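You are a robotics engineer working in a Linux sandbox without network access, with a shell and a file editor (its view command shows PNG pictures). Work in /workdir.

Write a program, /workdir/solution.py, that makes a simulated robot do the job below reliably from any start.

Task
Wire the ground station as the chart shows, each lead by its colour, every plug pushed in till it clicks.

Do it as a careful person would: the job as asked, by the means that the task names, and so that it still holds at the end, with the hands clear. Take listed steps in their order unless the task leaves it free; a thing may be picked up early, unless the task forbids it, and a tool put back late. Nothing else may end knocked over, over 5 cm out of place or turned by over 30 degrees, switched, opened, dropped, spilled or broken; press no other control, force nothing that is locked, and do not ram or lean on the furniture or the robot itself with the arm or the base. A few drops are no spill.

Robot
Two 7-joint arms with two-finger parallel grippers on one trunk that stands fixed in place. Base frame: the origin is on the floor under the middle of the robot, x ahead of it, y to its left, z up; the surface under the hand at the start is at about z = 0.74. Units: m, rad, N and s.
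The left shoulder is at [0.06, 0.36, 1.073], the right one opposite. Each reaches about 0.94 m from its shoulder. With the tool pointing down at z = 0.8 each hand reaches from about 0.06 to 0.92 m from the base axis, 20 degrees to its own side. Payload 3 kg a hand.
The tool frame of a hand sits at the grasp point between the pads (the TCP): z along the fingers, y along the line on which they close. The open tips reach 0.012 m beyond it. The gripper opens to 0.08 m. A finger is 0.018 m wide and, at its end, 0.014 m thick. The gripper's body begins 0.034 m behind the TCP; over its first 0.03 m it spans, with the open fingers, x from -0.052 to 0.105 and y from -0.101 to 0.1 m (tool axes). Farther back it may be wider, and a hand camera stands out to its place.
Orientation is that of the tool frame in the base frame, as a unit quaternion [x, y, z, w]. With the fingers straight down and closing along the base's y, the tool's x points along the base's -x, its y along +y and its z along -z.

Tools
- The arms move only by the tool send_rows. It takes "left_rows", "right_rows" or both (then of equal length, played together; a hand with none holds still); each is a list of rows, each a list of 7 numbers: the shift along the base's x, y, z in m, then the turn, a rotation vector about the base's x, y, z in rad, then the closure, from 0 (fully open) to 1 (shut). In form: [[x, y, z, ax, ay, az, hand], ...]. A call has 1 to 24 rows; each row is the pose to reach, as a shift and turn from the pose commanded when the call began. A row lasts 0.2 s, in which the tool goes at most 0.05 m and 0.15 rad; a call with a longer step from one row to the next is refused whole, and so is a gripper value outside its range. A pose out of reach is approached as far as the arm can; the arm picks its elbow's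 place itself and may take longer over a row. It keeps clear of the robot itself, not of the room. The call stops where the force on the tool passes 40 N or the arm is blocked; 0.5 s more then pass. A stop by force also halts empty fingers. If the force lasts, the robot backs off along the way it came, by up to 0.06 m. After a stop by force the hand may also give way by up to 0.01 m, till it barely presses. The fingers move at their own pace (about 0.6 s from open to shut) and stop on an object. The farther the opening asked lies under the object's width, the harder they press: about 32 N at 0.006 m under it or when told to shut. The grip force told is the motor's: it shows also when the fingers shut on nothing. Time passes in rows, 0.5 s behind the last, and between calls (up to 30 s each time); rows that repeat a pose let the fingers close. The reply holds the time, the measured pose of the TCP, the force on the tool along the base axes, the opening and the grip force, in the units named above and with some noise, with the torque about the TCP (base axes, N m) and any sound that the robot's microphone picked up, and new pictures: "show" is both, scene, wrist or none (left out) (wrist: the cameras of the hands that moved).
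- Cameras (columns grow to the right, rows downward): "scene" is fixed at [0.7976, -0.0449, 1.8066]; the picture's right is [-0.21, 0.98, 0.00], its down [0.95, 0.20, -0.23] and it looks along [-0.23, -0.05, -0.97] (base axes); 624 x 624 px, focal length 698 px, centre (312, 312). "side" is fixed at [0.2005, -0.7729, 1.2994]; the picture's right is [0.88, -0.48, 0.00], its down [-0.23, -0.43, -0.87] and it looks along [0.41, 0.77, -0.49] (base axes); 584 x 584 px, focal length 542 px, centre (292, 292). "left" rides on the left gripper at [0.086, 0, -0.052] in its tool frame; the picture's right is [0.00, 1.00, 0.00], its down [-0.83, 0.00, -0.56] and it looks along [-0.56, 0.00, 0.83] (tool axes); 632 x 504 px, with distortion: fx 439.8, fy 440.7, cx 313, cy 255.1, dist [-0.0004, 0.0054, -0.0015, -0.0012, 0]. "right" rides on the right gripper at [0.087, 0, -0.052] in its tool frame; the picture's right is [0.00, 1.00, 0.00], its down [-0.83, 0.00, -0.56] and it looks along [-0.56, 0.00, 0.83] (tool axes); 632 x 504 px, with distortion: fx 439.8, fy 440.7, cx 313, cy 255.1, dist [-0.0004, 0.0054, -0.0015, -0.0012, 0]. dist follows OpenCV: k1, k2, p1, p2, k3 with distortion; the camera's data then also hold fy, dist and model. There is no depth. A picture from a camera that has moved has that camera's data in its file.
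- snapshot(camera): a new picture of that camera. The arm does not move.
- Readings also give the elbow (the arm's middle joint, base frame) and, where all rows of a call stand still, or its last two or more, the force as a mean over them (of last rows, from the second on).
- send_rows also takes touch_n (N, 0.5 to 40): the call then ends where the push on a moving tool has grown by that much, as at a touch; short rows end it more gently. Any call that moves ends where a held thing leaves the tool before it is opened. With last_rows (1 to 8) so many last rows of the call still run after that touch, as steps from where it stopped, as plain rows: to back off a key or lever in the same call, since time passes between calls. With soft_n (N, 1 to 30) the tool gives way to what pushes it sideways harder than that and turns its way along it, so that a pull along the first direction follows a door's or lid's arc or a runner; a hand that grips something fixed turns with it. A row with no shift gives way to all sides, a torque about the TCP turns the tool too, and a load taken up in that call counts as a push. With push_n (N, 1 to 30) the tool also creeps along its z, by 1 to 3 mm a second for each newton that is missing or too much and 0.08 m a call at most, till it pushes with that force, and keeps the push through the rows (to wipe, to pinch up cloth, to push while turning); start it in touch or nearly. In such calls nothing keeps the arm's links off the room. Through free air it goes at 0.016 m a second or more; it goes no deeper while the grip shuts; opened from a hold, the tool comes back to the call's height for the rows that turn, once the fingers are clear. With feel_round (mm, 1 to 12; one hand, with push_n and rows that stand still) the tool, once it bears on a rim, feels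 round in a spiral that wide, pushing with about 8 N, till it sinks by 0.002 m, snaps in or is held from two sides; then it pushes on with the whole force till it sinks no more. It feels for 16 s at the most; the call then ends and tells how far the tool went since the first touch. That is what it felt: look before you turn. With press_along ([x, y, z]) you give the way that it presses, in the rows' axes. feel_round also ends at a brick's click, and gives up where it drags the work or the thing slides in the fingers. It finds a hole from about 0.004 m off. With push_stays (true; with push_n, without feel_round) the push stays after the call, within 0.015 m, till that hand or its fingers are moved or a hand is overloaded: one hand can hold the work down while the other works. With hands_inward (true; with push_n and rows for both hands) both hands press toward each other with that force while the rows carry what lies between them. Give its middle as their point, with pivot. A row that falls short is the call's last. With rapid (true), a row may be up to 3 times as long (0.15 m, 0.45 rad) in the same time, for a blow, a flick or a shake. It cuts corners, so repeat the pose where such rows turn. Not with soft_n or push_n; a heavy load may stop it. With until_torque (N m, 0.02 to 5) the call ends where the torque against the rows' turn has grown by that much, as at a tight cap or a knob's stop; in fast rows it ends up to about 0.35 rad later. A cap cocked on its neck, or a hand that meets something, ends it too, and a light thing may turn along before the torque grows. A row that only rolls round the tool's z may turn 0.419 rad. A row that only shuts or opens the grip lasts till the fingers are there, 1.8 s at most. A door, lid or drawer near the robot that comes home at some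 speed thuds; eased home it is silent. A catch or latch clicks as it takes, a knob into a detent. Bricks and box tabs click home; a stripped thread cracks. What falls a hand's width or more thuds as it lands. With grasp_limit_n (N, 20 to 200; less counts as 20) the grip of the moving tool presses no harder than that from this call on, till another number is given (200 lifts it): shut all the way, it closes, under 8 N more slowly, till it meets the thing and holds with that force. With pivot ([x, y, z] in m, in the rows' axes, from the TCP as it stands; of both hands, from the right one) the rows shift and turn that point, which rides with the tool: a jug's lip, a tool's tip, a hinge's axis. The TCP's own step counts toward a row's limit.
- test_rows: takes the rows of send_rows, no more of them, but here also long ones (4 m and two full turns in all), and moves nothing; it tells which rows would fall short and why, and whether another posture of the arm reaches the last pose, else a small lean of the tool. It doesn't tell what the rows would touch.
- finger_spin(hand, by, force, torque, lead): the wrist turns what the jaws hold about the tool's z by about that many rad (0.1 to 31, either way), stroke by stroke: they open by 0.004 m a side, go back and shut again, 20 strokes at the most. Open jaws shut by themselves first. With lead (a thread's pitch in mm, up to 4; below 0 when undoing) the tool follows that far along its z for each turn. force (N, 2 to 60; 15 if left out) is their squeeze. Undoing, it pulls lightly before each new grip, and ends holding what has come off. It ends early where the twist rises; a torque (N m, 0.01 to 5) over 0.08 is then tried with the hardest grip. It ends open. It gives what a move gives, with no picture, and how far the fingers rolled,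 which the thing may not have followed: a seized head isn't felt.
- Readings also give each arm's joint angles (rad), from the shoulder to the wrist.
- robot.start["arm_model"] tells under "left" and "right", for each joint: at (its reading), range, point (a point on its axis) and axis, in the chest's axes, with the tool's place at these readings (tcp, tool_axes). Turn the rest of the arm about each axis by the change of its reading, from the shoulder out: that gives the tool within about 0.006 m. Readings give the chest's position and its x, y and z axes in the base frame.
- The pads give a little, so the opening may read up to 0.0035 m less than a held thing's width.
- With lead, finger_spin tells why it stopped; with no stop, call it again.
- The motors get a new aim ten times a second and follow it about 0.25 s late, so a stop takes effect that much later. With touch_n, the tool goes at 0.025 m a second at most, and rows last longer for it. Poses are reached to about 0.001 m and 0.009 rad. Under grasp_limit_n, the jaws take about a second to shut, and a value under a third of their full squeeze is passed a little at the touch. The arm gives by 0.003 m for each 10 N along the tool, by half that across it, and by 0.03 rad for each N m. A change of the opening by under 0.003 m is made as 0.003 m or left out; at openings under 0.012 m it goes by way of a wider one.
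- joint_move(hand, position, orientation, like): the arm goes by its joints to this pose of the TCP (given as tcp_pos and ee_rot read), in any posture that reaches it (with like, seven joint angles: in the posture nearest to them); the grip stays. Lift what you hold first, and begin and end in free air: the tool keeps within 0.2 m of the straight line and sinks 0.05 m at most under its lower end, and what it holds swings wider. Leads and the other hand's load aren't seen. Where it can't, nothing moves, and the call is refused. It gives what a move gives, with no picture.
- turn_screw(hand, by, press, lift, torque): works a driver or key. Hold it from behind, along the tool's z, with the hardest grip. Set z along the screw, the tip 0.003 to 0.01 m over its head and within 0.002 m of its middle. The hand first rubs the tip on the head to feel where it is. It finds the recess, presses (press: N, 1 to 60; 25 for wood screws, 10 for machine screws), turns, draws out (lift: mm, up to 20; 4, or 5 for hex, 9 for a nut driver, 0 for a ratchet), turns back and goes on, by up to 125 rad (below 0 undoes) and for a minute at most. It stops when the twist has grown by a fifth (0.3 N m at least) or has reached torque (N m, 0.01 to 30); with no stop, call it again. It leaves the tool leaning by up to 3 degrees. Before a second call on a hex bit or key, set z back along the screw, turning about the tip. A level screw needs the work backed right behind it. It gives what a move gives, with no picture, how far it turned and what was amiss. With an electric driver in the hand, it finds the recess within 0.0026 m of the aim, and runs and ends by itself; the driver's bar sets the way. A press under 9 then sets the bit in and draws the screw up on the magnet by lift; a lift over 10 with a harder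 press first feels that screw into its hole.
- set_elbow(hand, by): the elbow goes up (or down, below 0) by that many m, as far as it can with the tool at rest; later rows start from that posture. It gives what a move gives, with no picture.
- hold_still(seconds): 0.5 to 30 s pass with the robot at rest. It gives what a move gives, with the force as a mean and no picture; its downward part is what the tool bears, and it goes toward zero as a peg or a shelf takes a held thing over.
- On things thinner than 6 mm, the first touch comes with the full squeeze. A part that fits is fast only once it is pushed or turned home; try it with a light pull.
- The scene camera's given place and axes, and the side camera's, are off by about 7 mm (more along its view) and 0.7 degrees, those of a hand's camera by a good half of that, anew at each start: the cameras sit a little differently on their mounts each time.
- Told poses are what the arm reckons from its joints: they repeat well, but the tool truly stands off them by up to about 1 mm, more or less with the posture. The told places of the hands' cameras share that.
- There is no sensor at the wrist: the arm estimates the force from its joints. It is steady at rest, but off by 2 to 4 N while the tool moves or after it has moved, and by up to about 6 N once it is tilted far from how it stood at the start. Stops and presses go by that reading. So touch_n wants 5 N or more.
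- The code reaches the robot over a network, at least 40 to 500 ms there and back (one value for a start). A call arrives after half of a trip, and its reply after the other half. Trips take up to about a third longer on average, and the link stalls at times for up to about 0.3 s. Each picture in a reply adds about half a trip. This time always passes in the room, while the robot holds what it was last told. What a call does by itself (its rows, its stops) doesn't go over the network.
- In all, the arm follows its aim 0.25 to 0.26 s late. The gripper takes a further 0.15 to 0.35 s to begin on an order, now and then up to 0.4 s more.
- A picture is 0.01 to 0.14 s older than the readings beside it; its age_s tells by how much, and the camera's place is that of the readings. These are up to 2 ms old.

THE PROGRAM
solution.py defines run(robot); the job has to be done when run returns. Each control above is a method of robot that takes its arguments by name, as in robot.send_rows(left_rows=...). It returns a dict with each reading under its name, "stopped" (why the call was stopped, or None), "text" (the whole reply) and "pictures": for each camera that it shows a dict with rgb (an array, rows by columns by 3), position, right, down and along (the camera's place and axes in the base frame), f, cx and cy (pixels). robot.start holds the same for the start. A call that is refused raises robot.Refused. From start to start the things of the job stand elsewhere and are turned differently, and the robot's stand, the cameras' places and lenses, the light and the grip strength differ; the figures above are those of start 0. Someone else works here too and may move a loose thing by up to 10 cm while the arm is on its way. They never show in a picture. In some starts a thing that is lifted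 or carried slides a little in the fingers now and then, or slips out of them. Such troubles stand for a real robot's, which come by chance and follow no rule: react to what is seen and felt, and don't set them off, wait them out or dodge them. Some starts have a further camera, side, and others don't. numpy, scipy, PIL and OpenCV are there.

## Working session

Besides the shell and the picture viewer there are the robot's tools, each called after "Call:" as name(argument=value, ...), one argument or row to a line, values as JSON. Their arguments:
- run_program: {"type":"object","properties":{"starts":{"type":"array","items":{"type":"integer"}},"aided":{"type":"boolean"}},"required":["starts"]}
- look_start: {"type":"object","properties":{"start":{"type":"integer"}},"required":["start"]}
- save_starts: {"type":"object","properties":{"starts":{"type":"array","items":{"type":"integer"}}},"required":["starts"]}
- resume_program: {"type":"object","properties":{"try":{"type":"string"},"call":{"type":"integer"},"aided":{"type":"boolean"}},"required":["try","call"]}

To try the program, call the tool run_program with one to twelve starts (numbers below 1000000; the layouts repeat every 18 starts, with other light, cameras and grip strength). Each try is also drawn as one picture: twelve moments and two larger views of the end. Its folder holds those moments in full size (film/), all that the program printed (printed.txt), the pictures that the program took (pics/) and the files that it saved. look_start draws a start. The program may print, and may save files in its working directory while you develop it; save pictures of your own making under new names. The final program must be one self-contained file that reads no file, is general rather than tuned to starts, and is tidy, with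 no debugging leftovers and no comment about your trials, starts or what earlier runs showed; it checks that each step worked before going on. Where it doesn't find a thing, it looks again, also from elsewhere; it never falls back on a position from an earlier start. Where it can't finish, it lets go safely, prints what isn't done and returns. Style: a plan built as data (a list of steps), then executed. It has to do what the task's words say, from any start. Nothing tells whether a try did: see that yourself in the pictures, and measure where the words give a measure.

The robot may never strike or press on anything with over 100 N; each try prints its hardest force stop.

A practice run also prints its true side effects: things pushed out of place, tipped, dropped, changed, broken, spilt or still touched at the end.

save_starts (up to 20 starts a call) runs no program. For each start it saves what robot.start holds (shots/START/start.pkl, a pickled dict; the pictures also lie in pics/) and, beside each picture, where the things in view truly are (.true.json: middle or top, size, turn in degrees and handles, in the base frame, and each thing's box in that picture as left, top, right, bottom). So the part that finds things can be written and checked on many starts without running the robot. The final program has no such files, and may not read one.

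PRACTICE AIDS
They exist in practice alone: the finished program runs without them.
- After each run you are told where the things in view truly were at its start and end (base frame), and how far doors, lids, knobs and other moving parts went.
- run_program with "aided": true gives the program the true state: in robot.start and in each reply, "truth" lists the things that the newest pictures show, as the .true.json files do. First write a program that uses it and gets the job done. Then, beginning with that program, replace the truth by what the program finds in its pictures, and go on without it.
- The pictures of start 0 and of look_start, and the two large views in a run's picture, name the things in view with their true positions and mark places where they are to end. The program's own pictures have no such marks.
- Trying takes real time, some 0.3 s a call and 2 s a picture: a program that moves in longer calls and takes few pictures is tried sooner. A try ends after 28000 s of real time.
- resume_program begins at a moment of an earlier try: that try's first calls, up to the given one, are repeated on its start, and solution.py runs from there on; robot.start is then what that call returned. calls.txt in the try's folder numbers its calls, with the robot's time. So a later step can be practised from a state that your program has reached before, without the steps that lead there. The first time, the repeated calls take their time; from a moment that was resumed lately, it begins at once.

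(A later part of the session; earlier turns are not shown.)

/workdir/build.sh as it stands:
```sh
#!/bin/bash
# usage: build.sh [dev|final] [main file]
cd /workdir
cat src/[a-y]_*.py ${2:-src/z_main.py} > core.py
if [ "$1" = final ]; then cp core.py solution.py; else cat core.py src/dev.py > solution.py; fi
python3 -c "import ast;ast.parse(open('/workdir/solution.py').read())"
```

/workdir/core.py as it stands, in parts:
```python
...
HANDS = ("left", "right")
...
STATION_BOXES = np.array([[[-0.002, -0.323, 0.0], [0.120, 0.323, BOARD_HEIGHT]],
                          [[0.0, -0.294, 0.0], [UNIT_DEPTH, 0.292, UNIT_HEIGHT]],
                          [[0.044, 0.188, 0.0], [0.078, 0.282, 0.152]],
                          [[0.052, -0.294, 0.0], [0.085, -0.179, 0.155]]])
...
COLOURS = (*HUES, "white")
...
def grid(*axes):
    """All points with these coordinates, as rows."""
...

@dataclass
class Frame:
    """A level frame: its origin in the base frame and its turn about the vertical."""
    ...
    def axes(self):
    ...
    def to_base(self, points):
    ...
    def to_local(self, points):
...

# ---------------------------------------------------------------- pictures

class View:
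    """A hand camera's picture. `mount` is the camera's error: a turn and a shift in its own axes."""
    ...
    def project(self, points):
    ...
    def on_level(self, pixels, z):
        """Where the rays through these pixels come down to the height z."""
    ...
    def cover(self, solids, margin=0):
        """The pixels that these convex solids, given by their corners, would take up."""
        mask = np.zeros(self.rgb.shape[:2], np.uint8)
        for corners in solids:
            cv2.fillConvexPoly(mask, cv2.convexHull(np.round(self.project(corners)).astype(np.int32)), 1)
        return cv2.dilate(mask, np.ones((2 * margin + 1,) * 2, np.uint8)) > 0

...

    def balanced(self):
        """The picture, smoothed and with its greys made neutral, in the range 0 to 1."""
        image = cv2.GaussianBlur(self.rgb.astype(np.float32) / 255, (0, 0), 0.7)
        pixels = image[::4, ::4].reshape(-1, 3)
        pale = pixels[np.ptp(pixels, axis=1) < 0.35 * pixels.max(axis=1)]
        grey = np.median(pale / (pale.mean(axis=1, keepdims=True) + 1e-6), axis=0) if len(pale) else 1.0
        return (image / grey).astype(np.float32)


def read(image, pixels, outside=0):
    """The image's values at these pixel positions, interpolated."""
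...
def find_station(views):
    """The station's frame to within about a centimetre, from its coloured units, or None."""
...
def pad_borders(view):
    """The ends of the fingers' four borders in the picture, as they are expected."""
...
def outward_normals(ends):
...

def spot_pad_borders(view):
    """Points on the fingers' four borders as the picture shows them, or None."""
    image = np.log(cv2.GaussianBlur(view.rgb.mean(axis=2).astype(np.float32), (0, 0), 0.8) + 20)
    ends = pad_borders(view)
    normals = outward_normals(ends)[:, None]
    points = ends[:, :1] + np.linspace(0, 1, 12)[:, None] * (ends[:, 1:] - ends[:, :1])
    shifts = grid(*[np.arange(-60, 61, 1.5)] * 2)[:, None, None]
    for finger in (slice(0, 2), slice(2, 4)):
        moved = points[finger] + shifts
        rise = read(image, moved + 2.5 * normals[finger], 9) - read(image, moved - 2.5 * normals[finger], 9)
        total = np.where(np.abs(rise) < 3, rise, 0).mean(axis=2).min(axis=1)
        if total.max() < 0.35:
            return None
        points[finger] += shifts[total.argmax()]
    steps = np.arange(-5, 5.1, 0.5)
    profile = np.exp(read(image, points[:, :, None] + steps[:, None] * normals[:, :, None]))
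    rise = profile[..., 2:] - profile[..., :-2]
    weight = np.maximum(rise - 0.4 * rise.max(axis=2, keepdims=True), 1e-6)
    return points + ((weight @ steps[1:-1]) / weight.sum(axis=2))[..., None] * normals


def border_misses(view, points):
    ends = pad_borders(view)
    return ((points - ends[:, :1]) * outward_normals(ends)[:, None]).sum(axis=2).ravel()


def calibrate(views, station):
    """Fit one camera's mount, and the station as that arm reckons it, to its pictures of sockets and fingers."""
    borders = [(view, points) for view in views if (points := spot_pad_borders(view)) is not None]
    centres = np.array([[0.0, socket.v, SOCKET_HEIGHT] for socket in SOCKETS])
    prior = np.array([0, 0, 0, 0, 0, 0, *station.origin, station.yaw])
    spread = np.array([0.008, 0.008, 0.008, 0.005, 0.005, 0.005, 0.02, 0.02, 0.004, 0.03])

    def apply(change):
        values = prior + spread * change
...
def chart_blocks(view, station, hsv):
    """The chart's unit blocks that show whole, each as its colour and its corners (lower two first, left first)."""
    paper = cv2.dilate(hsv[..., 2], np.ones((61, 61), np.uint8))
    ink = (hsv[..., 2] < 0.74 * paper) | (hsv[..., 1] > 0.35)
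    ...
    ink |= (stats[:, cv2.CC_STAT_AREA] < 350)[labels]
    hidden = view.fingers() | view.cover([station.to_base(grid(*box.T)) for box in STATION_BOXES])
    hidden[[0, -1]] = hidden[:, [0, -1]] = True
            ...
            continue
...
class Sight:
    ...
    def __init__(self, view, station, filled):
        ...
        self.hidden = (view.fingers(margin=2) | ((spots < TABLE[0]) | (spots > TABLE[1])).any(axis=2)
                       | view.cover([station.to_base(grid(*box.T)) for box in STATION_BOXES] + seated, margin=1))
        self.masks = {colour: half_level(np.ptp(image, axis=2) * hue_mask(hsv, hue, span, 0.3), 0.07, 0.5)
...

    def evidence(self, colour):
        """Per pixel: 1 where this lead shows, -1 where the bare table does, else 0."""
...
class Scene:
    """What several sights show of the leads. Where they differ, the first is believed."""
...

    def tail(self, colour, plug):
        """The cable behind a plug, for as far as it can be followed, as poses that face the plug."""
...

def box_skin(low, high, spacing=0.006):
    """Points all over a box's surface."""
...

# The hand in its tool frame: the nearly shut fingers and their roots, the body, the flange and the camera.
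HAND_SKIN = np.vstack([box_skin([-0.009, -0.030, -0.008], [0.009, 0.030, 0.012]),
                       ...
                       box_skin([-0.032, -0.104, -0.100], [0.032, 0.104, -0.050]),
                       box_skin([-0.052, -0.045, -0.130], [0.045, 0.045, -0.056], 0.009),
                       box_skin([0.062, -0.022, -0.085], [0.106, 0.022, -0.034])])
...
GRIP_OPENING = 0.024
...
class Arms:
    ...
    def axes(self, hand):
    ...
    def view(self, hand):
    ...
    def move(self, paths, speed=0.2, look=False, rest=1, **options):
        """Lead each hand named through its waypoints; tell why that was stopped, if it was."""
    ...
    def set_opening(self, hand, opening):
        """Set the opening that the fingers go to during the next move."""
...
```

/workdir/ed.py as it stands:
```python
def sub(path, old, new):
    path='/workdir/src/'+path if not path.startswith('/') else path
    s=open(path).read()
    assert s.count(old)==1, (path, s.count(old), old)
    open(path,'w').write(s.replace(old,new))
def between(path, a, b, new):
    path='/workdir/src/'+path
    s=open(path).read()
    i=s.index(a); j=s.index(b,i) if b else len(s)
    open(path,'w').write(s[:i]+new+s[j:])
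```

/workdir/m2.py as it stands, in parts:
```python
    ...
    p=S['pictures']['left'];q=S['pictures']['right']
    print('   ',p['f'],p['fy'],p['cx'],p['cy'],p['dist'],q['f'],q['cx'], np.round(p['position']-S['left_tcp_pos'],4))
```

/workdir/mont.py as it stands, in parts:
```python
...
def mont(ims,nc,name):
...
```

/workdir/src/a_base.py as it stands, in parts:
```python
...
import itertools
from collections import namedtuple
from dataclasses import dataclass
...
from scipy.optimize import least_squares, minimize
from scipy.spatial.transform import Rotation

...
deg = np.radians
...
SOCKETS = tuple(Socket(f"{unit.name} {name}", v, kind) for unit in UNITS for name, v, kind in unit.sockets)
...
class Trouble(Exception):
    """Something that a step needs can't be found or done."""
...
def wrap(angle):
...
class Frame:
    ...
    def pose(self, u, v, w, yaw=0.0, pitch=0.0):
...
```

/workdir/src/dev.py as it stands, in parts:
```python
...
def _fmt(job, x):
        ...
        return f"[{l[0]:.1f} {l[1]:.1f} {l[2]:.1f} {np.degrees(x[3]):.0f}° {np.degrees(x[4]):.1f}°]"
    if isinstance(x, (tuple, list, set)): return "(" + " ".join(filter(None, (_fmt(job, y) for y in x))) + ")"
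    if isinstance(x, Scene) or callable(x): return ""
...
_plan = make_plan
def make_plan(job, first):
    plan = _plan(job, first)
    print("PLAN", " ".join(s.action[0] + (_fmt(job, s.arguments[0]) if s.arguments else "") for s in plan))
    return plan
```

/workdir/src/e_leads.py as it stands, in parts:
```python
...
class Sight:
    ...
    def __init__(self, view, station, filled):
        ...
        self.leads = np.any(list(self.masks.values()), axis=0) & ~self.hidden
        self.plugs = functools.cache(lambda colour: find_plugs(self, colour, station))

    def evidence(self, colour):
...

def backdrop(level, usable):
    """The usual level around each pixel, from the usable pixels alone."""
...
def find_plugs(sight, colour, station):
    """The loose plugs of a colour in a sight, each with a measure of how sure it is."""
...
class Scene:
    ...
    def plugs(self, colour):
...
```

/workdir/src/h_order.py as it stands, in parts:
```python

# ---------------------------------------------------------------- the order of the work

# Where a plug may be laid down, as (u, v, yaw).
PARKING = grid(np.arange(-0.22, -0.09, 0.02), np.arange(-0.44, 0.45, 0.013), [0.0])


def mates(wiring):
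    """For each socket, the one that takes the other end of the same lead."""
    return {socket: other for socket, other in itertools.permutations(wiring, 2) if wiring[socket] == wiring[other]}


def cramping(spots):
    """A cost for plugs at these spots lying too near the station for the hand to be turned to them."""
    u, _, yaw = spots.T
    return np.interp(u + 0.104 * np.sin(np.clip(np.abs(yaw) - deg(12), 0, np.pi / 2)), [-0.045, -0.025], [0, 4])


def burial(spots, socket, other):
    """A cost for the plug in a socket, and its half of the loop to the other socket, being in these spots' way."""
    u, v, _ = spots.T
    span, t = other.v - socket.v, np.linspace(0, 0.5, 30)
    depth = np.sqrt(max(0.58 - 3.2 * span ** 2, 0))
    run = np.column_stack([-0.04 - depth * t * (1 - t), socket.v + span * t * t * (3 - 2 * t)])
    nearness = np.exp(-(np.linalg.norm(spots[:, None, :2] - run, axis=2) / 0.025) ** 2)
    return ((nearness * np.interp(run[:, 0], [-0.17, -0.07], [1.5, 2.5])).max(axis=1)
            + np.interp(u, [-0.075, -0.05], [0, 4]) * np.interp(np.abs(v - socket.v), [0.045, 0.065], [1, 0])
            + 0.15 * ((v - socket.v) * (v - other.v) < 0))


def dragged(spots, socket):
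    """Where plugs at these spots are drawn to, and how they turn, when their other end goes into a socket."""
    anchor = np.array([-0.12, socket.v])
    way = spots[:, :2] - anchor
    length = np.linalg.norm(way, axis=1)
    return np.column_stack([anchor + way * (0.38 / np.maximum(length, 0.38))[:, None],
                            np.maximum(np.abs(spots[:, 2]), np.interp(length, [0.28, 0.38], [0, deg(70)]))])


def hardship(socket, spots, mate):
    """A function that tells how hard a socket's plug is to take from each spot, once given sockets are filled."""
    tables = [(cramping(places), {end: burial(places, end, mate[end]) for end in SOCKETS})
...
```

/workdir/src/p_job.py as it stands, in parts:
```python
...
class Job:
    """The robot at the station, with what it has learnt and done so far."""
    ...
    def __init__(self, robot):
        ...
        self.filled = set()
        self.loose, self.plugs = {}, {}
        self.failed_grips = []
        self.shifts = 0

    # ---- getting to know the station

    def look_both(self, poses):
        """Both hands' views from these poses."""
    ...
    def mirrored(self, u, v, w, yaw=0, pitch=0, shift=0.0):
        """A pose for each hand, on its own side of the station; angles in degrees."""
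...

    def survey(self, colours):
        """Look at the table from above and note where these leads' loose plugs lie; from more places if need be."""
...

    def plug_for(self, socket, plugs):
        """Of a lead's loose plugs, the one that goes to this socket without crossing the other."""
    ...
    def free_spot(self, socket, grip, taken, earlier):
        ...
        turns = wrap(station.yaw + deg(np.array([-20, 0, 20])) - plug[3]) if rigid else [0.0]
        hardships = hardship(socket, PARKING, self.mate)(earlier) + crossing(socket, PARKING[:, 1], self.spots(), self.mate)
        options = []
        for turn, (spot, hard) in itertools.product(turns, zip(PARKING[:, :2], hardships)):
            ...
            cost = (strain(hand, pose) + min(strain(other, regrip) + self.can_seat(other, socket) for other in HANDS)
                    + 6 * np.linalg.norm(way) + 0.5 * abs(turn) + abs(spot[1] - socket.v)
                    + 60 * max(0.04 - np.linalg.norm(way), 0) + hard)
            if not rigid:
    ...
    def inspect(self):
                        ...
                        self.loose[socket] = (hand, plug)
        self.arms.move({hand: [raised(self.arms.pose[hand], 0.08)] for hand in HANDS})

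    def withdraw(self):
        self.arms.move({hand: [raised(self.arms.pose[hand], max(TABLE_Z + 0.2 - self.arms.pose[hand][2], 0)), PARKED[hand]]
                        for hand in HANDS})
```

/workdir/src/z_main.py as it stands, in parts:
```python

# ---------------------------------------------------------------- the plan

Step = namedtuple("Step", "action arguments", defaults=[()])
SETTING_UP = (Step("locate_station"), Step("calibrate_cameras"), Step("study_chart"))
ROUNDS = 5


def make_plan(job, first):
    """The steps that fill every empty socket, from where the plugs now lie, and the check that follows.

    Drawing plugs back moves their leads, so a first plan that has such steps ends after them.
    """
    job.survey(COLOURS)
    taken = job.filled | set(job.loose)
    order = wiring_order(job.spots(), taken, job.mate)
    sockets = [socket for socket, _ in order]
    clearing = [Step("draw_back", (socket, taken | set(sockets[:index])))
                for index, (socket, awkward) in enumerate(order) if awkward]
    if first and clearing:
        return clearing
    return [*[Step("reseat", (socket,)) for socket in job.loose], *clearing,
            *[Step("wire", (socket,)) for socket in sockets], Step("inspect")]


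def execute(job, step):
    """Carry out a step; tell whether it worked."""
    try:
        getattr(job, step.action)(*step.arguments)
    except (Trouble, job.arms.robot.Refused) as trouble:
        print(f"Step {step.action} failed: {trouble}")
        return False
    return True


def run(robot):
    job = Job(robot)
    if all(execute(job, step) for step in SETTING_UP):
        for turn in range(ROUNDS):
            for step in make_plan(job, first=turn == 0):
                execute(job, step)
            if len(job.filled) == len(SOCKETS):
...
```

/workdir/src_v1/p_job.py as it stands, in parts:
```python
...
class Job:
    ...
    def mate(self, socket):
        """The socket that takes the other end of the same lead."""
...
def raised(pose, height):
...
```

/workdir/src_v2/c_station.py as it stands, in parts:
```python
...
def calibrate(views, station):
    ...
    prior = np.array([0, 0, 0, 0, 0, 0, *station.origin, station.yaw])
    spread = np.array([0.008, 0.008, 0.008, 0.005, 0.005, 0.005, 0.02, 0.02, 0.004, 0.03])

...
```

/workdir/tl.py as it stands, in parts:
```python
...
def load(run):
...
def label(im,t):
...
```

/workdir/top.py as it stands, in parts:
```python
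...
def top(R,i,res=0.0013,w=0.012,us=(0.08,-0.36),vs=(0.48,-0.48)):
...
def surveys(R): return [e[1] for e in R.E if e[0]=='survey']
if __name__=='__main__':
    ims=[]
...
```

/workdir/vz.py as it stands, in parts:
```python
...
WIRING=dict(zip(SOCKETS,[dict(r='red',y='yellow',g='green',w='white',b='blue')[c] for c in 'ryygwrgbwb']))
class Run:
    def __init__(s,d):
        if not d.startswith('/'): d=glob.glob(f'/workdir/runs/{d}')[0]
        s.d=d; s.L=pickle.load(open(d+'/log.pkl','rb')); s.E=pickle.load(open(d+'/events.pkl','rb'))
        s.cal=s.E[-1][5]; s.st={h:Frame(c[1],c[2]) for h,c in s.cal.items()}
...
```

View /workdir/v/w.png

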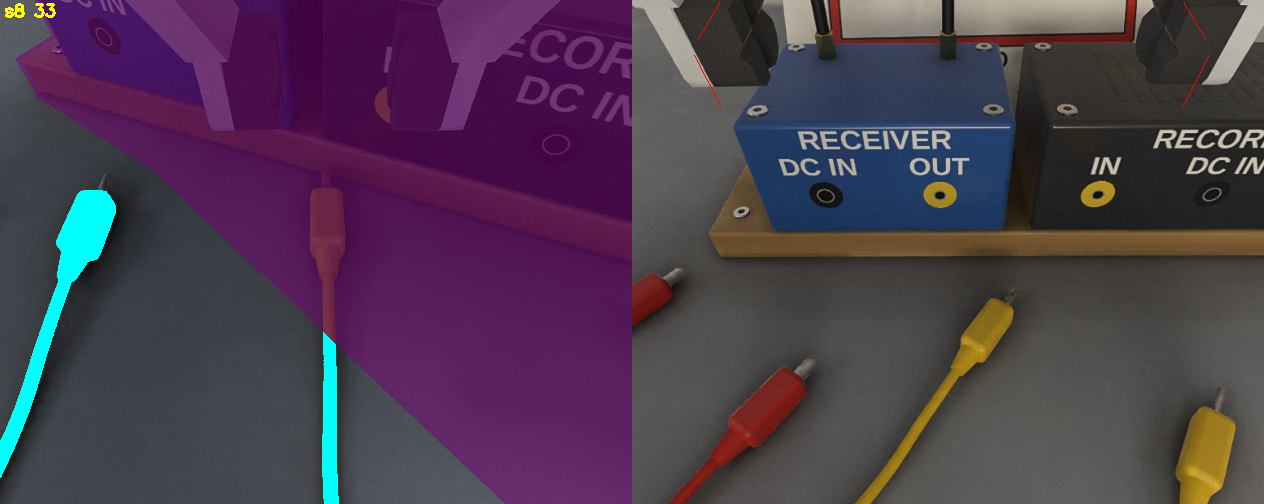

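```bash
cd /workdir && python3 - <<'EOF'
from ed import *
sub('b_view.py','''        """The pixels that these convex solids, given by their corners, would take up."""
        mask = np.zeros(self.rgb.shape[:2], np.uint8)
        for corners in solids:
            cv2.fillConvexPoly(mask, cv2.convexHull(np.round(self.project(corners)).astype(np.int32)), 1)
''','''        """The pixels that these convex solids, given by points on their surfaces, would take up."""
        mask = np.zeros(self.rgb.shape[:2], np.uint8)
        for points in solids:
            rays = points - self.position
            ahead = points[rays @ self.axes[:, 2] > 0.35 * np.linalg.norm(rays, axis=1)]
            if len(ahead):
                cv2.fillConvexPoly(mask, cv2.convexHull(np.round(self.project(ahead)).astype(np.int32)), 1)
''')
sub('b_view.py','''    def balanced(self):''','''    def station(self, frame):
        """The pixels that the station hides."""
        return self.cover([frame.to_base(box_skin(*box, 0.015)) for box in STATION_BOXES], margin=1)

    def balanced(self):''')
s=open('src/g_grips.py').read(); a=s.index('def box_skin'); b=s.index('# The hand in its tool frame'); skin=s[a:b]
open('src/g_grips.py','w').write(s[:a]+s[b:])
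sub('a_base.py','@dataclass\nclass Frame',skin+'@dataclass\nclass Frame')
sub('d_chart.py','view.cover([station.to_base(grid(*box.T)) for box in STATION_BOXES])','view.station(station)')
sub('e_leads.py','''| view.cover([station.to_base(grid(*box.T)) for box in STATION_BOXES] + seated, margin=1))''','''| view.station(station) | view.cover(seated, margin=1))''')
sub('g_grips.py','[0.045, 0.045, -0.056], 0.009)','[0.045, 0.045, -0.043], 0.009)')
between('c_station.py','def spot_pad_borders','def calibrate(','''def spot_pad_borders(view):
    """Points on the fingers' four borders as the picture shows them, NaN where it doesn't; None if too few do."""
    image = np.log(cv2.GaussianBlur(view.rgb.mean(axis=2).astype(np.float32), (0, 0), 0.8) + 20)
    ends = pad_borders(view)
    normals = outward_normals(ends)[:, None]
    points = ends[:, :1] + np.linspace(0, 1, 12)[:, None] * (ends[:, 1:] - ends[:, :1])
    shifts = grid(*[np.arange(-60, 61, 1.5)] * 2)[:, None, None]
    for finger in (slice(0, 2), slice(2, 4)):
        moved = points[finger] + shifts
        rise = read(image, moved + 2.5 * normals[finger], np.nan) - read(image, moved - 2.5 * normals[finger], np.nan)
        points[finger] += shifts[np.nansum(np.minimum(rise, 0.9), axis=(1, 2)).argmax()]
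    steps = np.arange(-5, 5.1, 0.5)
    profile = np.exp(read(image, points[:, :, None] + steps[:, None] * normals[:, :, None], np.nan))
    rise = profile[..., 2:] - profile[..., :-2]
    weight = np.maximum(rise - 0.4 * rise.max(axis=2, keepdims=True), 1e-6)
    points += ((weight @ steps[1:-1]) / weight.sum(axis=2))[..., None] * normals
    clear = profile[..., -1] > 1.35 * profile[..., 0]
    return np.where(clear[..., None], points, np.nan) if clear[::2].sum(axis=1).min() >= 9 else None


def border_misses(view, points):
    ends = pad_borders(view)
    return np.nan_to_num(((points - ends[:, :1]) * outward_normals(ends)[:, None]).sum(axis=2).ravel())


''')
sub('e_leads.py','''    def evidence(self, colour):''','''    def pieces(self, colour):
        """The picture of a lead's stretches, each with a number of its own; 0 elsewhere."""
        _, labels, stats, _ = cv2.connectedComponentsWithStats((self.masks[colour] & ~self.hidden).astype(np.uint8))
        return np.where(stats[labels, cv2.CC_STAT_AREA] > 40, labels, 0)

    def lies_over(self, upper, lower):
        """Whether one lead cuts another in two somewhere."""
        pieces = self.pieces(lower)
        near = cv2.dilate((pieces > 0).astype(np.uint8), np.ones((35, 35), np.uint8))
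        bridge = cv2.dilate((self.pieces(upper) > 0).astype(np.uint8), np.ones((7, 7), np.uint8)) & near
        _, joined = cv2.connectedComponents(bridge | (pieces > 0))
        return len(np.unique(joined[pieces > 0])) < len(np.unique(pieces[pieces > 0]))

    def evidence(self, colour):''')
sub('e_leads.py','''    def tail(self, colour, plug):''','''    def course(self, colour):
        """Points along a lead, as (u, v)."""
        points = [sight.view.on_level(np.argwhere(sight.pieces(colour))[:, ::-1], self.station.origin[2] + 0.003)
                  for sight in self.sights]
        return np.unique(np.round(self.station.to_local(np.vstack(points))[:, :2] / 0.006), axis=0) * 0.006

    def lies_over(self, upper, lower):
        return any(sight.lies_over(upper, lower) for sight in self.sights)

    def tail(self, colour, plug):''')
EOF
./build.sh dev && cat > m5.py <<'EOF'
from vz import *
import core
for d in sorted(glob.glob('/workdir/runs/00[78]_start*')):
    L=pickle.load(open(d+'/log.pkl','rb'))
    def rep(i):
        r=dict(L[i][2]); r['pictures']={k:{**v,'rgb':cv2.imdecode(v['rgb'],1)} for k,v in r.get('pictures',{}).items()}; return r
    E=pickle.load(open(d+'/events.pkl','rb'))
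    st=find_station([View(rep(1),h,np.zeros(6)) for h in HANDS])
    i0=[i for i in range(1,12) if i<len(L) and L[i][2].get('pictures')][1:5]
    for h in HANDS:
        views=[View(rep(i),h,np.zeros(6)) for i in i0]
        B=[spot_pad_borders(v) for v in views]
        a=calibrate(views,st)
        f=core.spot_pad_borders
        def g(v):
            p=f(v)
            if p is not None: p[1::2]=np.nan
            return p
        core.spot_pad_borders=g; b=calibrate([View(rep(i),h,np.zeros(6)) for i in i0],st); core.spot_pad_borders=f
        old=E[-1][5][h] if E else None
        print(d[-11:],h[0],[None if p is None else int(np.isfinite(p[...,0]).sum()) for p in B],None if a is None else (a[0][3:]*1e3).round(1),'vs old',None if old is None or a is None else ((a[1].origin-old[1])*1e3).round(1),'first only',None if b is None else ((b[1].origin-a[1].origin)*1e3).round(1))
EOF
python3 m5.py
```

```text
/007_start0 l [40, 40, 40, 40] [ 5.1 -2.  -0.7] vs old [-0.4 -0.3  0. ] first only [0.2 0.  0.7]
/007_start0 r [48, 47, 48, 48] [ 2.5  5.8 -3.6] vs old [ 0. -0.  0.] first only [ 0.2 -0.1 -0.1]
007_start15 l [48, 48, 48, 48] [-0.2  1.2  0.9] vs old [-0. -0. -0.] first only [0.1 0.1 0.2]
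007_start15 r [38, 38, 39, 39] [4.  0.8 8.1] vs old [ 0.7 -0.5  0. ] first only [-0.3 -0.   2.8]
/007_start3 l [29, 29, 30, 29] [ 0.5 -2.3  5.5] vs old [0.5 0.1 0.2] first only [-0.6 -0.1  1. ]
/007_start3 r [38, 38, 38, 38] [ 0.1 -2.4  2.3] vs old [ 0.5 -0.3  0.1] first only [-0.6  0.   2.6]
/007_start9 l [38, 38, 39, 38] [2.5 0.  3.8] vs old [-0.4 -0.3  0.1] first only [-0.4 -0.   2.4]
/007_start9 r [46, 46, 47, 46] [ 0.3 -0.9 -1.5] vs old [-0.1  0.1 -0. ] first only [ 0.4 -0.1 -0.3]
/008_start1 l [48, 48, 48, 48] [ 1.4  1.4 -0.3] vs old [-0. -0.  0.] first only [-0.6 -0.1 -1. ]
/008_start1 r [48, 48, 48, 48] [-4.2  3.3 -1.1] vs old [-0.  0.  0.] first only [-0.3  0.1 -0.9]
/008_start2 l [48, 48, 48, 47] [ 1.   0.9 -5.7] vs old [0. 0. 0.] first only [-0.3 -0.1 -0.6]
/008_start2 r [45, 45, 45, 45] [-0.6  0.2  2.6] vs old [ 0. -0.  0.] first only [ 0.4 -0.1  0.5]
/008_start3 l [29, 29, 30, 29] [ 0.9 -2.2  5.5] vs old [0.5 0.1 0.3] first only [-0.3 -0.   1.1]
/008_start3 r [37, 38, 38, 38] [ 0.  -2.4  2.3] vs old [-0.  0.  0.] first only [-0.5 -0.   2.6]
/008_start4 l [48, 48, 48, 48] [ 3.6 -0.5 -6.3] vs old [0.1 0.  0. ] first only [-0.6 -0.1  0.7]
/008_start4 r [42, 42, 42, 42] [-3.5 -1.9  1.5] vs old [-0.4  0.3  0. ] first only [ 0.6 -0.1 -0.9]
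/008_start5 l [48, 48, 48, 48] [ 1.   2.1 -0.3] vs old [0.1 0.  0. ] first only [-0.1  0.   0.8]
/008_start5 r [48, 48, 48, 48] [-2.1 -2.3 -3.7] vs old [ 0.1 -0.  -0. ] first only [-0.2  0.  -1.3]
/008_start6 l [25, 26, 25, 25] [ 1.8 -3.4  7.2] vs old None first only [-0.3  0.1  2.3]
/008_start6 r [44, 43, 44, 44] [-1.4 -3.7 -2.7] vs old None first only [-0.1 -0.   0.4]
/008_start7 l [42, 42, 43, 42] [-1.3 -1.5  1.3] vs old [ 0.1  0.  -0.1] first only [-0.3 -0.  -0.2]
/008_start7 r [43, 44, 45, 43] [ 1.7 -1.3 -0.4] vs old [ 0.1 -0.1 -0. ] first only [-0.1 -0.   0.3]
/008_start8 l [48, 48, 48, 48] [3.  6.2 4.4] vs old [-0. -0. -0.] first only [-0.4 -0.  -0.7]
/008_start8 r [46, 47, 46, 48] [-2.8 -0.   1.2] vs old [-0.1  0.  -0. ] first only [-0.2 -0.  -0.4]
```

```bash
cd /workdir && sed -i 's/0.02, 0.02, 0.004, 0.03\])/0.02, 0.02, 0.0008, 0.03])/' src/c_station.py && ./build.sh dev && sed -i "s/print(d\[-11:\].*/print(d[-7:],h[0],'old z',None if old is None else round(old[1][2]*1e3-740,1),'new',round(a[1].origin[2]*1e3-740,1),'first only',((b[1].origin-a[1].origin)*1e3).round(1),end=' | ' if h=='left' else '\\\\n')/" m5.py && python3 m5.py && cat > m6.py <<'EOF'
from vz import *
from top import top,surveys
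ims=[]
for d in sorted(glob.glob('/workdir/runs/005_start*'))[:0]+['007_start0','007_start15','007_start9','008_start1','008_start4','008_start7','008_start8','008_start2','008_start5']:
    R=Run(d); i=surveys(R)[0]
    sc=Scene([R.sight(i,h) for h in HANDS],R.st['left'])
    t=' '.join(a[0]+'>'+b[0] for a,b in itertools.permutations(COLOURS,2) if sc.lies_over(a,b))
    print(d,t,[len(sc.course(c)) for c in COLOURS])
    ims.append(label(cv2.resize(top(R,i,0.0011,0.003,us=(0.02,-0.35),vs=(0.40,-0.40)),None,fx=0.7,fy=0.7,interpolation=cv2.INTER_AREA),d[4:]+' '+t))
mont(ims,3,'v/w.png')
EOF
python3 m6.py
```

```text
_start0 l old z -0.4 new -0.3 first only [0.2 0.1 0.3] | _start0 r old z -0.5 new -0.4 first only [ 0.2 -0.1  0.3]
start15 l old z -0.2 new -0.2 first only [0.1 0.1 0.2] | start15 r old z -1.1 new -1.0 first only [-0.3 -0.   1.2]
_start3 l old z -0.1 new 0.0 first only [-0.5 -0.1  0.2] | _start3 r old z -0.8 new -0.6 first only [-0.6  0.1  0.9]
_start9 l old z -0.2 new -0.0 first only [-0.3 -0.   0.5] | _start9 r old z -0.2 new -0.2 first only [ 0.4 -0.1  0.1]
_start1 l old z 0.2 new 0.2 first only [-0.6 -0.1 -0.3] | _start1 r old z -0.4 new -0.3 first only [-0.4  0.1  0.1]
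_start2 l old z 0.0 new 0.1 first only [-0.4 -0.1 -0.2] | _start2 r old z -0.2 new -0.2 first only [ 0.4 -0.1  0.2]
_start3 l old z -0.0 new 0.2 first only [-0.2 -0.   0. ] | _start3 r old z -0.6 new -0.5 first only [-0.5  0.1  0.8]
_start4 l old z -0.2 new -0.2 first only [-0.6 -0.1  0.3] | _start4 r old z -0.1 new -0.1 first only [ 0.5 -0.1 -0.1]
_start5 l old z -0.3 new -0.2 first only [-0.1  0.   0.3] | _start5 r old z -0.2 new -0.2 first only [-0.3 -0.  -0.1]
_start6 l old z None new 0.3 first only [-0.1 -0.   0.1] | _start6 r old z None new -0.0 first only [-0.1  0.   0.1]
_start7 l old z 0.7 new 0.6 first only [-0.3 -0.  -0.5] | _start7 r old z 0.0 new 0.0 first only [-0.1 -0.   0. ]
_start8 l old z 0.2 new 0.2 first only [-0.4 -0.  -0.3] | _start8 r old z -0.0 new -0.0 first only [-0.2 -0.  -0. ]
007_start0 g>w b>w [165, 128, 179, 191, 205]
007_start15 w>b [136, 180, 169, 184, 218]
007_start9 b>w w>b [180, 190, 177, 195, 210]
008_start1 r>y w>b [175, 176, 162, 182, 168]
008_start4  [178, 182, 161, 200, 191]
008_start7 g>w [177, 176, 169, 202, 196]
008_start8 g>w [180, 187, 113, 201, 172]
008_start2 y>b w>g [181, 183, 169, 205, 196]
008_start5 y>r y>b [167, 187, 125, 193, 185]
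```

View /workdir/v/w.png

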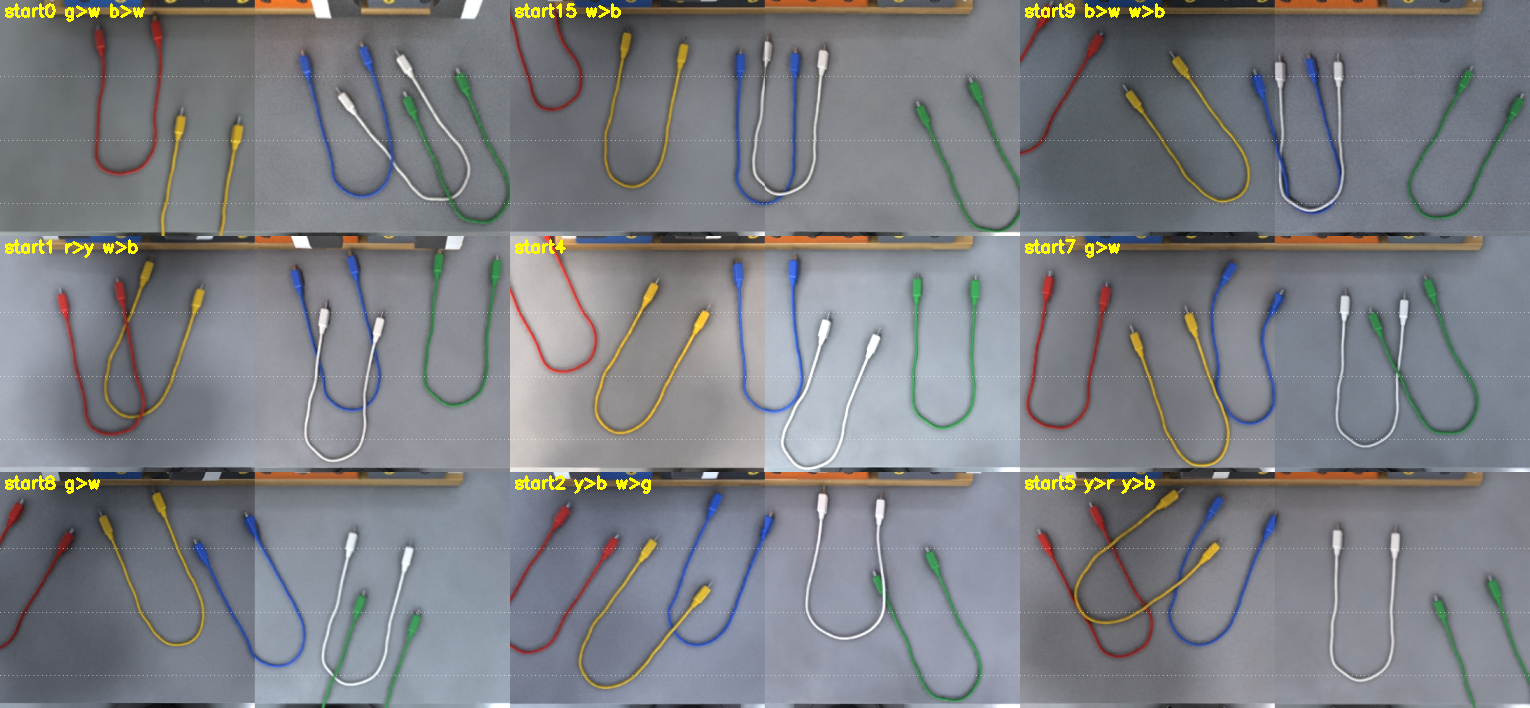

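```bash
cd /workdir && python3 - <<'EOF'
from ed import *
sub('a_base.py','from scipy.spatial.transform','from scipy.spatial import cKDTree\nfrom scipy.spatial.transform')
sub('a_base.py','from collections import namedtuple','from collections import Counter, namedtuple')
open('src/h_order.py','w').write('''

# ---------------------------------------------------------------- the order of the work

# Where a plug may be laid down, as (u, v, yaw).
PARKING = grid(np.arange(-0.22, -0.09, 0.02), np.arange(-0.47, 0.48, 0.013), [0.0])


def mates(wiring):
    """For each socket, the one that takes the other end of the same lead."""
    return {socket: other for socket, other in itertools.permutations(wiring, 2) if wiring[socket] == wiring[other]}


def loop(socket, other):
    """Where the cable from one socket to another comes to lie, as (u, v)."""
    span, t = other.v - socket.v, np.linspace(0, 1, 80)
    depth = np.sqrt(max(0.58 - 3.2 * span ** 2, 0))
    return np.column_stack([-0.04 - depth * t * (1 - t), socket.v + span * t * t * (3 - 2 * t)])


def enclosed(spots, cable):
    """Whether these spots lie inside a loop."""
    us, vs = cable[np.argsort(cable[:, 1])].T
    return spots[:, 0] > np.interp(spots[:, 1], vs, us, np.inf, np.inf)


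def cramping(spots):
    """A cost for plugs at these spots lying too near the station for the hand to be turned to them."""
    u, _, yaw = spots.T
    return np.interp(u + 0.104 * np.sin(np.clip(np.abs(yaw) - deg(12), 0, np.pi / 2)), [-0.048, -0.032], [0, 4])


def burial(spots, cable):
    """A cost for the plug at the beginning of a loop, and its half of the loop, being in the way at these spots."""
    half = cable[:len(cable) // 2]
    nearness = np.exp(-(np.linalg.norm(spots[:, None, :2] - half, axis=2) / 0.025) ** 2)
    beside = np.interp(np.abs(spots[:, 1] - cable[0, 1]), [0.045, 0.065], [1, 0])
    return ((nearness * np.interp(half[:, 0], [-0.17, -0.07], [1.5, 2.5])).max(axis=1)
            + beside * np.interp(spots[:, 0], [-0.075, -0.05], [0, 4]))


def dragged(spots, socket):
    """Where plugs at these spots are drawn to, and how they turn, when their other end goes into a socket."""
    anchor = np.array([-0.12, socket.v])
    way = spots[:, :2] - anchor
    length = np.linalg.norm(way, axis=1)
    return np.column_stack([anchor + way * (0.38 / np.maximum(length, 0.38))[:, None],
                            np.maximum(np.abs(spots[:, 2]), np.interp(length, [0.28, 0.38], [0, deg(70)]))])


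class Layout:
    """How the loose leads lie, and what it would cost to bring each plug to its socket.

    A plug that is carried over a cable which lies on its own lead hooks the two together, and they pull
    at each other the more, the farther apart they belong. So leads go from the top down, and a plug that
    would be buried or fenced in by an earlier lead is drawn back first.
    """

    def __init__(self, scene, plugs, wiring):
        self.wiring, self.mate = wiring, mates(wiring)
        self.spots = {socket: np.array([*scene.station.to_local(plug[:3])[:2], wrap(plug[3] - scene.station.yaw)])
                      for socket, plug in plugs.items()}
        self.courses = {colour: cKDTree(scene.course(colour)) for colour in {wiring[socket] for socket in plugs}}
        self.stacked = {pair for pair in itertools.permutations(self.courses, 2) if scene.lies_over(*pair)}

    def in_the_way(self, colour, starts, ends):
        """Whether a lead lies on the straight ways between these points."""
        ways = starts + np.linspace(0.1, 1, 40)[:, None, None] * (ends - starts)
        return self.courses[colour].query(ways)[0].min(axis=0) < 0.007

    def hooking(self, socket, end):
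        """A cost for a socket's lead being hooked to the cable that comes out of another socket."""
        low, high = sorted([socket.v, self.mate[socket].v])
        return 0.8 + 25 * max(low - end.v, end.v - high, 0)

    def crossing(self, socket, v):
        """A cost for a socket's plug being brought to v, if that isn't well on its own side of the other plug."""
        other = self.mate[socket]
        lead = (v - self.spots[other][1]) * np.sign(socket.v - other.v) if other in self.spots else 1.0
        return np.interp(lead, [0.0, 0.05], [3, 0])

    def hardship(self, socket, parked):
        """The cost of wiring a socket as a function of those filled by then: from each parking spot, or as it lies."""
        colour, other = self.wiring[socket], self.mate[socket]
        first = PARKING if parked else self.spots[socket][None]
        tables = []
        for spots in (first, dragged(first, other)):
            empty, filled = dict.fromkeys(SOCKETS, 0.0), {}
            for end, upper in self.wiring.items():
                cable = loop(end, self.mate[end])
                filled[end] = burial(spots, cable)
                if upper != colour:
                    under = enclosed(spots, cable) | (not parked and self.courses[colour].query(cable)[0].min() < 0.007)
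                    filled[end] += self.hooking(socket, end) * under * ((spots[:, 1] - end.v) * (socket.v - end.v) < 0)
                if (upper, colour) in self.stacked:
                    hooked = self.in_the_way(upper, spots[:, :2], np.array([-0.06, socket.v]))
                    empty[end] = 0.4 + hooked * (1 + min(self.hooking(socket, leg) for leg in (end, self.mate[end])) / 2)
            tables.append((cramping(spots), empty, filled))

        def cost(done):
            cramped, empty, filled = tables[other in done]
            return cramped + sum(filled[end] if end in done else empty[end] for end in SOCKETS)

        return cost

    def parking(self, socket):
        """The cost of bringing a socket's plug to each parking spot."""
        colour, spot = self.wiring[socket], self.spots[socket][:2]
        cost = 5 * np.linalg.norm(PARKING[:, :2] - spot, axis=1) + self.crossing(socket, PARKING[:, 1])
        for other, course in self.courses.items():
            if other != colour:
                cost += 2.5 * np.exp(-(course.query(PARKING[:, :2])[0] / 0.025) ** 2)
                if (colour, other) not in self.stacked:
                    cost += (4 if (other, colour) in self.stacked else 2) * self.in_the_way(other, spot, PARKING[:, :2])
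        return cost

    def order(self, filled, drawn_back):
        """The empty sockets in the best order, each with whether to draw its plug back first."""
        staying, parked = ({socket: self.hardship(socket, flag) for socket in self.spots} for flag in (False, True))
        drawing = {socket: 0.8 + 2 * drawn_back[socket] + self.parking(socket) for socket in self.spots}

        def effort(socket, done):
            other = self.mate[socket]
            cost = 0.8 * sum(self.mate[end] not in done for end in done - {other})
            if socket not in self.spots:
                return cost + 0.2 * (len(SOCKETS) - len(done)), False
            stay, draw = staying[socket](done)[0], (drawing[socket] + parked[socket](done)).min()
            return cost + min(stay, draw) + (other not in done) * self.crossing(socket, socket.v), draw < stay

        @functools.cache
        def best(done):
            choices = []
            for socket in SOCKETS:
                if socket not in done:
                    (cost, draw_back), (later, rest) = effort(socket, done), best(done | {socket})
                    choices.append((cost + later, ((socket, draw_back), *rest)))
            return min(choices, key=lambda choice: choice[0], default=(0.0, ()))

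        return best(frozenset(filled))[1]
''')
sub('e_leads.py','''        self.plugs = functools.cache(lambda colour: find_plugs(self, colour, station))
''','''        self.pieces = {colour: stretches(mask & ~self.hidden) for colour, mask in self.masks.items()}
        self.plugs = functools.cache(lambda colour: find_plugs(self, colour, station))
''')
between('e_leads.py','    def pieces(self','    def evidence','''    def lies_over(self, upper, lower):
        """Whether one lead cuts another in two somewhere."""
        own = self.pieces[lower] > 0
        near = cv2.dilate(own.astype(np.uint8), np.ones((35, 35), np.uint8))
        bridge = cv2.dilate((self.pieces[upper] > 0).astype(np.uint8), np.ones((7, 7), np.uint8)) & near
        _, joined = cv2.connectedComponents(bridge | own)
        return len(np.unique(joined[own])) < len(np.unique(self.pieces[lower][own]))

''')
sub('e_leads.py','def backdrop(','''def stretches(mask):
    """A picture in which each sizeable part of a mask has a number of its own, and the rest is 0."""
    _, labels, stats, _ = cv2.connectedComponentsWithStats(mask.astype(np.uint8))
    return np.where(stats[labels, cv2.CC_STAT_AREA] > 40, labels, 0)


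def backdrop(''')
sub('e_leads.py','sight.pieces(colour)','sight.pieces[colour]')
between('p_job.py','    def survey(','    def plug_for(','''    def survey(self, needed):
        """Look at the table from above and find the loose plugs; from more places if a needed colour's are missing."""
        empty = [socket for socket in SOCKETS if socket not in {*self.filled, *self.loose}]
        sights, self.plugs = [], {}
        for hand in HANDS:
            self.arms.set_opening(hand, GRIP_OPENING)
        for where in ((-0.165, 0.21, 0.36, 0, -22), (-0.06, 0.38, 0.30, 0, -10), (-0.13, 0.19, 0.24, 0, -18, 0.12),
                      (-0.13, 0.19, 0.24, 0, -18, -0.12)):
            sights += [self.sight(view) for view in self.look_both(self.mirrored(*where)).values()]
            scene, complete = Scene(sights, self.station["left"]), True
            for socket in empty:
                wanted = 1 + (self.mate[socket] in empty)
                found = [plug for plug, _ in scene.plugs(self.wiring[socket])[:wanted]]
                complete &= len(found) == wanted or self.wiring[socket] not in needed
                if found:
                    self.plugs[socket] = self.plug_for(socket, found)
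            if complete:
                break
        self.layout = Layout(scene, self.plugs, self.wiring)
        return scene

''')
sub('p_job.py','''        self.loose, self.plugs = {}, {}
''','''        self.loose, self.plugs = {}, {}
        self.layout = None
        self.drawn_back = Counter()
''')
sub('p_job.py','''        hardships = hardship(socket, PARKING, self.mate)(earlier) + crossing(socket, PARKING[:, 1], self.spots(), self.mate)
''','''        hardships = self.layout.parking(socket) + self.layout.hardship(socket, parked=True)(earlier)
''')
sub('p_job.py','''                    + 6 * np.linalg.norm(way) + 0.5 * abs(turn) + abs(spot[1] - socket.v)
''','''                    + np.linalg.norm(way) + 0.5 * abs(turn) + abs(spot[1] - socket.v)
''')
sub('p_job.py','''        self.shifts = 0
        for _ in range(3):''','''        self.shifts = 0
        self.drawn_back[socket] += 1
        for _ in range(3):''')
open('src/z_main.py','w').write('''

# ---------------------------------------------------------------- the plan

Step = namedtuple("Step", "action arguments", defaults=[()])
SETTING_UP = (Step("locate_station"), Step("calibrate_cameras"), Step("study_chart"))
LOOK = Step("survey", (COLOURS,))
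MOST_STEPS, MOST_FAILURES = 90, 3


def make_plan(job, failures):
    """The steps that fill every empty socket, from how the leads last lay, with the looks that check the work."""
    done = job.filled | set(job.loose)
    order = job.layout.order(done, job.drawn_back)
    clearing, wiring = [], []
    for socket, awkward in order:
        if awkward:
            clearing.append(Step("draw_back", (socket, frozenset(done))))
        wiring += [Step("wire", (socket,))] + [LOOK] * (job.mate[socket] in done and socket != order[-1][0])
        done.add(socket)
    plan = [Step("reseat", (socket,)) for socket in job.loose] + clearing + [LOOK] * bool(clearing) + wiring
    plan = [step for step in plan if failures[step] < MOST_FAILURES]
    while plan and plan[0] == LOOK:
        del plan[0]
    return plan + [Step("inspect")]


def execute(job, step):
    """Carry out a step; tell whether it worked."""
    try:
        getattr(job, step.action)(*step.arguments)
    except (Trouble, job.arms.robot.Refused) as trouble:
        print(f"Step {step.action} failed: {trouble}")
        return False
    return True


def run(robot):
    job, failures = Job(robot), Counter()
    plan = [LOOK] if all(execute(job, step) for step in SETTING_UP) else []
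    for _ in range(MOST_STEPS):
        if not plan:
            break
        step = plan.pop(0)
        if not execute(job, step):
            failures[step] += 1
            plan = [LOOK] if failures[step] <= MOST_FAILURES else []
        elif step == LOOK:
            # Leads move one another, so the rest of the plan is made anew from each look at the table.
            plan = make_plan(job, failures)
    job.withdraw()
    missing = [socket.name for socket in SOCKETS if socket not in job.filled]
    print("Not wired: " + ", ".join(missing) if missing else "All plugs are in.")
''')
sub('p_job.py','''        self.arms.move({hand: [raised(self.arms.pose[hand], 0.08)] for hand in HANDS})
''','''        self.arms.move({hand: [raised(self.arms.pose[hand], 0.08)] for hand in HANDS})
        if len(self.filled) < len(SOCKETS):
            raise Trouble("not every plug is home")
''')
sub('dev.py','''def make_plan(job, first):
    plan = _plan(job, first)
    print("PLAN", " ".join(s.action[0] + (_fmt(job, s.arguments[0]) if s.arguments else "") for s in plan))''','''def make_plan(job, failures):
    plan = _plan(job, failures)
    print("PLAN", " ".join(a[0] + ">" + b[0] for a, b in job.layout.stacked), "|", " ".join(s.action[0].replace("w", "") + (_fmt(job, s.arguments[0])[1:3] if s.arguments else "") for s in plan if s != LOOK))''')
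sub('dev.py','isinstance(x, (tuple, list, set))','isinstance(x, (tuple, list, set, frozenset))')
EOF
./build.sh dev && cat > m4.py <<'EOF'
from vz import *
from top import surveys
import time,sys
from collections import Counter
def layout(R,i):
    sights=[R.sight(j,h) for j in range(i,i+2) if len(R.L[j][2].get('pictures',{}))==2 and (j==i or R.st['left'].to_local(R.L[j][2]['left_tcp_pos'])[1]>0.37 and R.L[j][2]['left_tcp_pos'][2]>1.0 and R.st['left'].to_local(R.L[j][2]['left_tcp_pos'])[0]>-0.07) for h in HANDS]
    sc=Scene(sights,R.st['left']); job=Job.__new__(Job); job.station=R.st; job.mate=mates(WIRING); F=R.filled(i); plugs={}
    for s in SOCKETS:
        if s not in F:
            f=[p for p,_ in sc.plugs(WIRING[s])[:1+(job.mate[s] not in F)]]
            if f: plugs[s]=job.plug_for(s,f)
    return Layout(sc,plugs,WIRING),F
if __name__=='__main__':
  for n in sys.argv[1:]:
    R=Run(n); t=time.time(); Y,F=layout(R,surveys(R)[0]); o=Y.order(F,Counter()); done=set(F); out=[]
    for s,d in o:
        if d:
            c=0.8+Y.parking(s)+Y.hardship(s,True)(done); j=c.argmin(); p=Y.spots[s]
            out.append(f'{SOCKETS.index(s)}{WIRING[s][0]}*({p[0]*1e3:.0f},{p[1]*1e3:.0f}>{PARKING[j,0]*1e3:.0f},{PARKING[j,1]*1e3:.0f} {c[j]:.1f})')
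        else:
            c=Y.hardship(s,False)(done)[0]; out.append(f'{SOCKETS.index(s)}{WIRING[s][0]}'+(f'({c:.1f})' if c>0.15 else ''))
        done.add(s)
    print(n[9:],' '.join(a[0]+'>'+b[0] for a,b in Y.stacked),'|',' '.join(out),f'{time.time()-t:.1f}s')
EOF
python3 m4.py 007_start0 007_start15 007_start9 008_start1 008_start4 008_start7 008_start8 008_start2 008_start5 008_start3
```

```text
0 b>w g>w | 1y 2y 5r*(-30,155>-100,89 1.3) 0r*(-44,244>-100,271 1.1) 3g 6g*(-112,-326>-140,-340 1.0) 9b 7b*(-84,-79>-200,-106 1.4) 4w*(-142,-144>-220,-158 2.3) 8w(0.8) 2.7s
15 w>b | 8w 4w 9b(0.8) 7b*(-81,40>-100,76 1.1) 1y 2y 3g*(-160,-249>-220,-275 1.2) 6g*(-122,-331>-140,-327 1.1) 5r*(82,347>-100,349 1.7) 0r*(36,424>-140,427 1.7) 3.5s
9 b>w w>b | 8w(0.8) 4w(0.8) 9b(0.8) 7b*(-112,27>-100,76 1.2) 2y*(-84,149>-100,154 0.9) 1y 5r*(-50,281>-100,297 1.1) 0r*(-4,359>-140,362 1.5) 3g(0.2) 6g(0.2) 2.9s
1 r>y w>b | 4w 8w 9b*(-28,-154>-140,-236 2.2) 7b(0.3) 5r 0r*(-87,300>-100,297 0.9) 1y*(-37,170>-100,141 1.2) 2y 3g*(-25,-287>-100,-314 1.2) 6g*(-34,-377>-140,-379 1.5) 2.6s
4  | 9b*(-35,-47>-100,-28 1.1) 7b*(-38,43>-100,24 1.1) 1y*(-70,180>-100,180 1.0) 2y 4w 8w(0.8) 3g*(-63,-239>-220,-275 1.6) 6g*(-66,-329>-140,-327 1.3) 5r*(28,345>-100,349 1.4) 0r*(-11,427>-140,427 1.4) 2.7s
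7 g>w | 9b 7b*(-38,73>-100,63 1.1) 1y 2y 3g*(-116,-159>-140,-54 1.4) 6g*(-64,-243>-140,-301 1.4) 4w(1.3) 8w 5r 0r*(-60,355>-120,323 1.1) 2.4s
8 g>w | 2y*(-29,151>-100,167 1.2) 1y(0.7) 3g 6g 4w 8w 9b*(-64,6>-220,-54 2.6) 7b*(-107,86>-220,50 3.1) 5r 0r*(-44,374>-140,375 1.3) 2.6s
2 w>g y>b | 1y 2y 9b(0.7) 7b*(-29,81>-100,76 1.2) 4w*(-32,-93>-100,-80 1.2) 8w*(-39,-180>-100,-197 1.2) 3g*(-157,-180>-140,-119 2.7) 6g*(-119,-262>-140,-301 1.2) 5r(0.4) 0r*(-49,318>-100,297 1.1) 3.1s
5 y>r y>b | 1y*(-23,166>-100,193 1.3) 2y 9b*(-64,8>-100,11 1.0) 7b*(-36,96>-160,63 1.5) 4w(0.2) 8w 3g(0.7) 6g 5r*(-50,279>-100,310 1.9) 0r*(-92,360>-140,375 1.1) 2.7s
3  | 4w 8w 9b(0.8) 7b*(-73,24>-100,76 1.2) 1y 2y 3g*(-110,-278>-120,-301 1.1) 6g*(-55,-349>-140,-340 1.4) 5r 0r*(-68,358>-120,323 1.1) 2.4s
```

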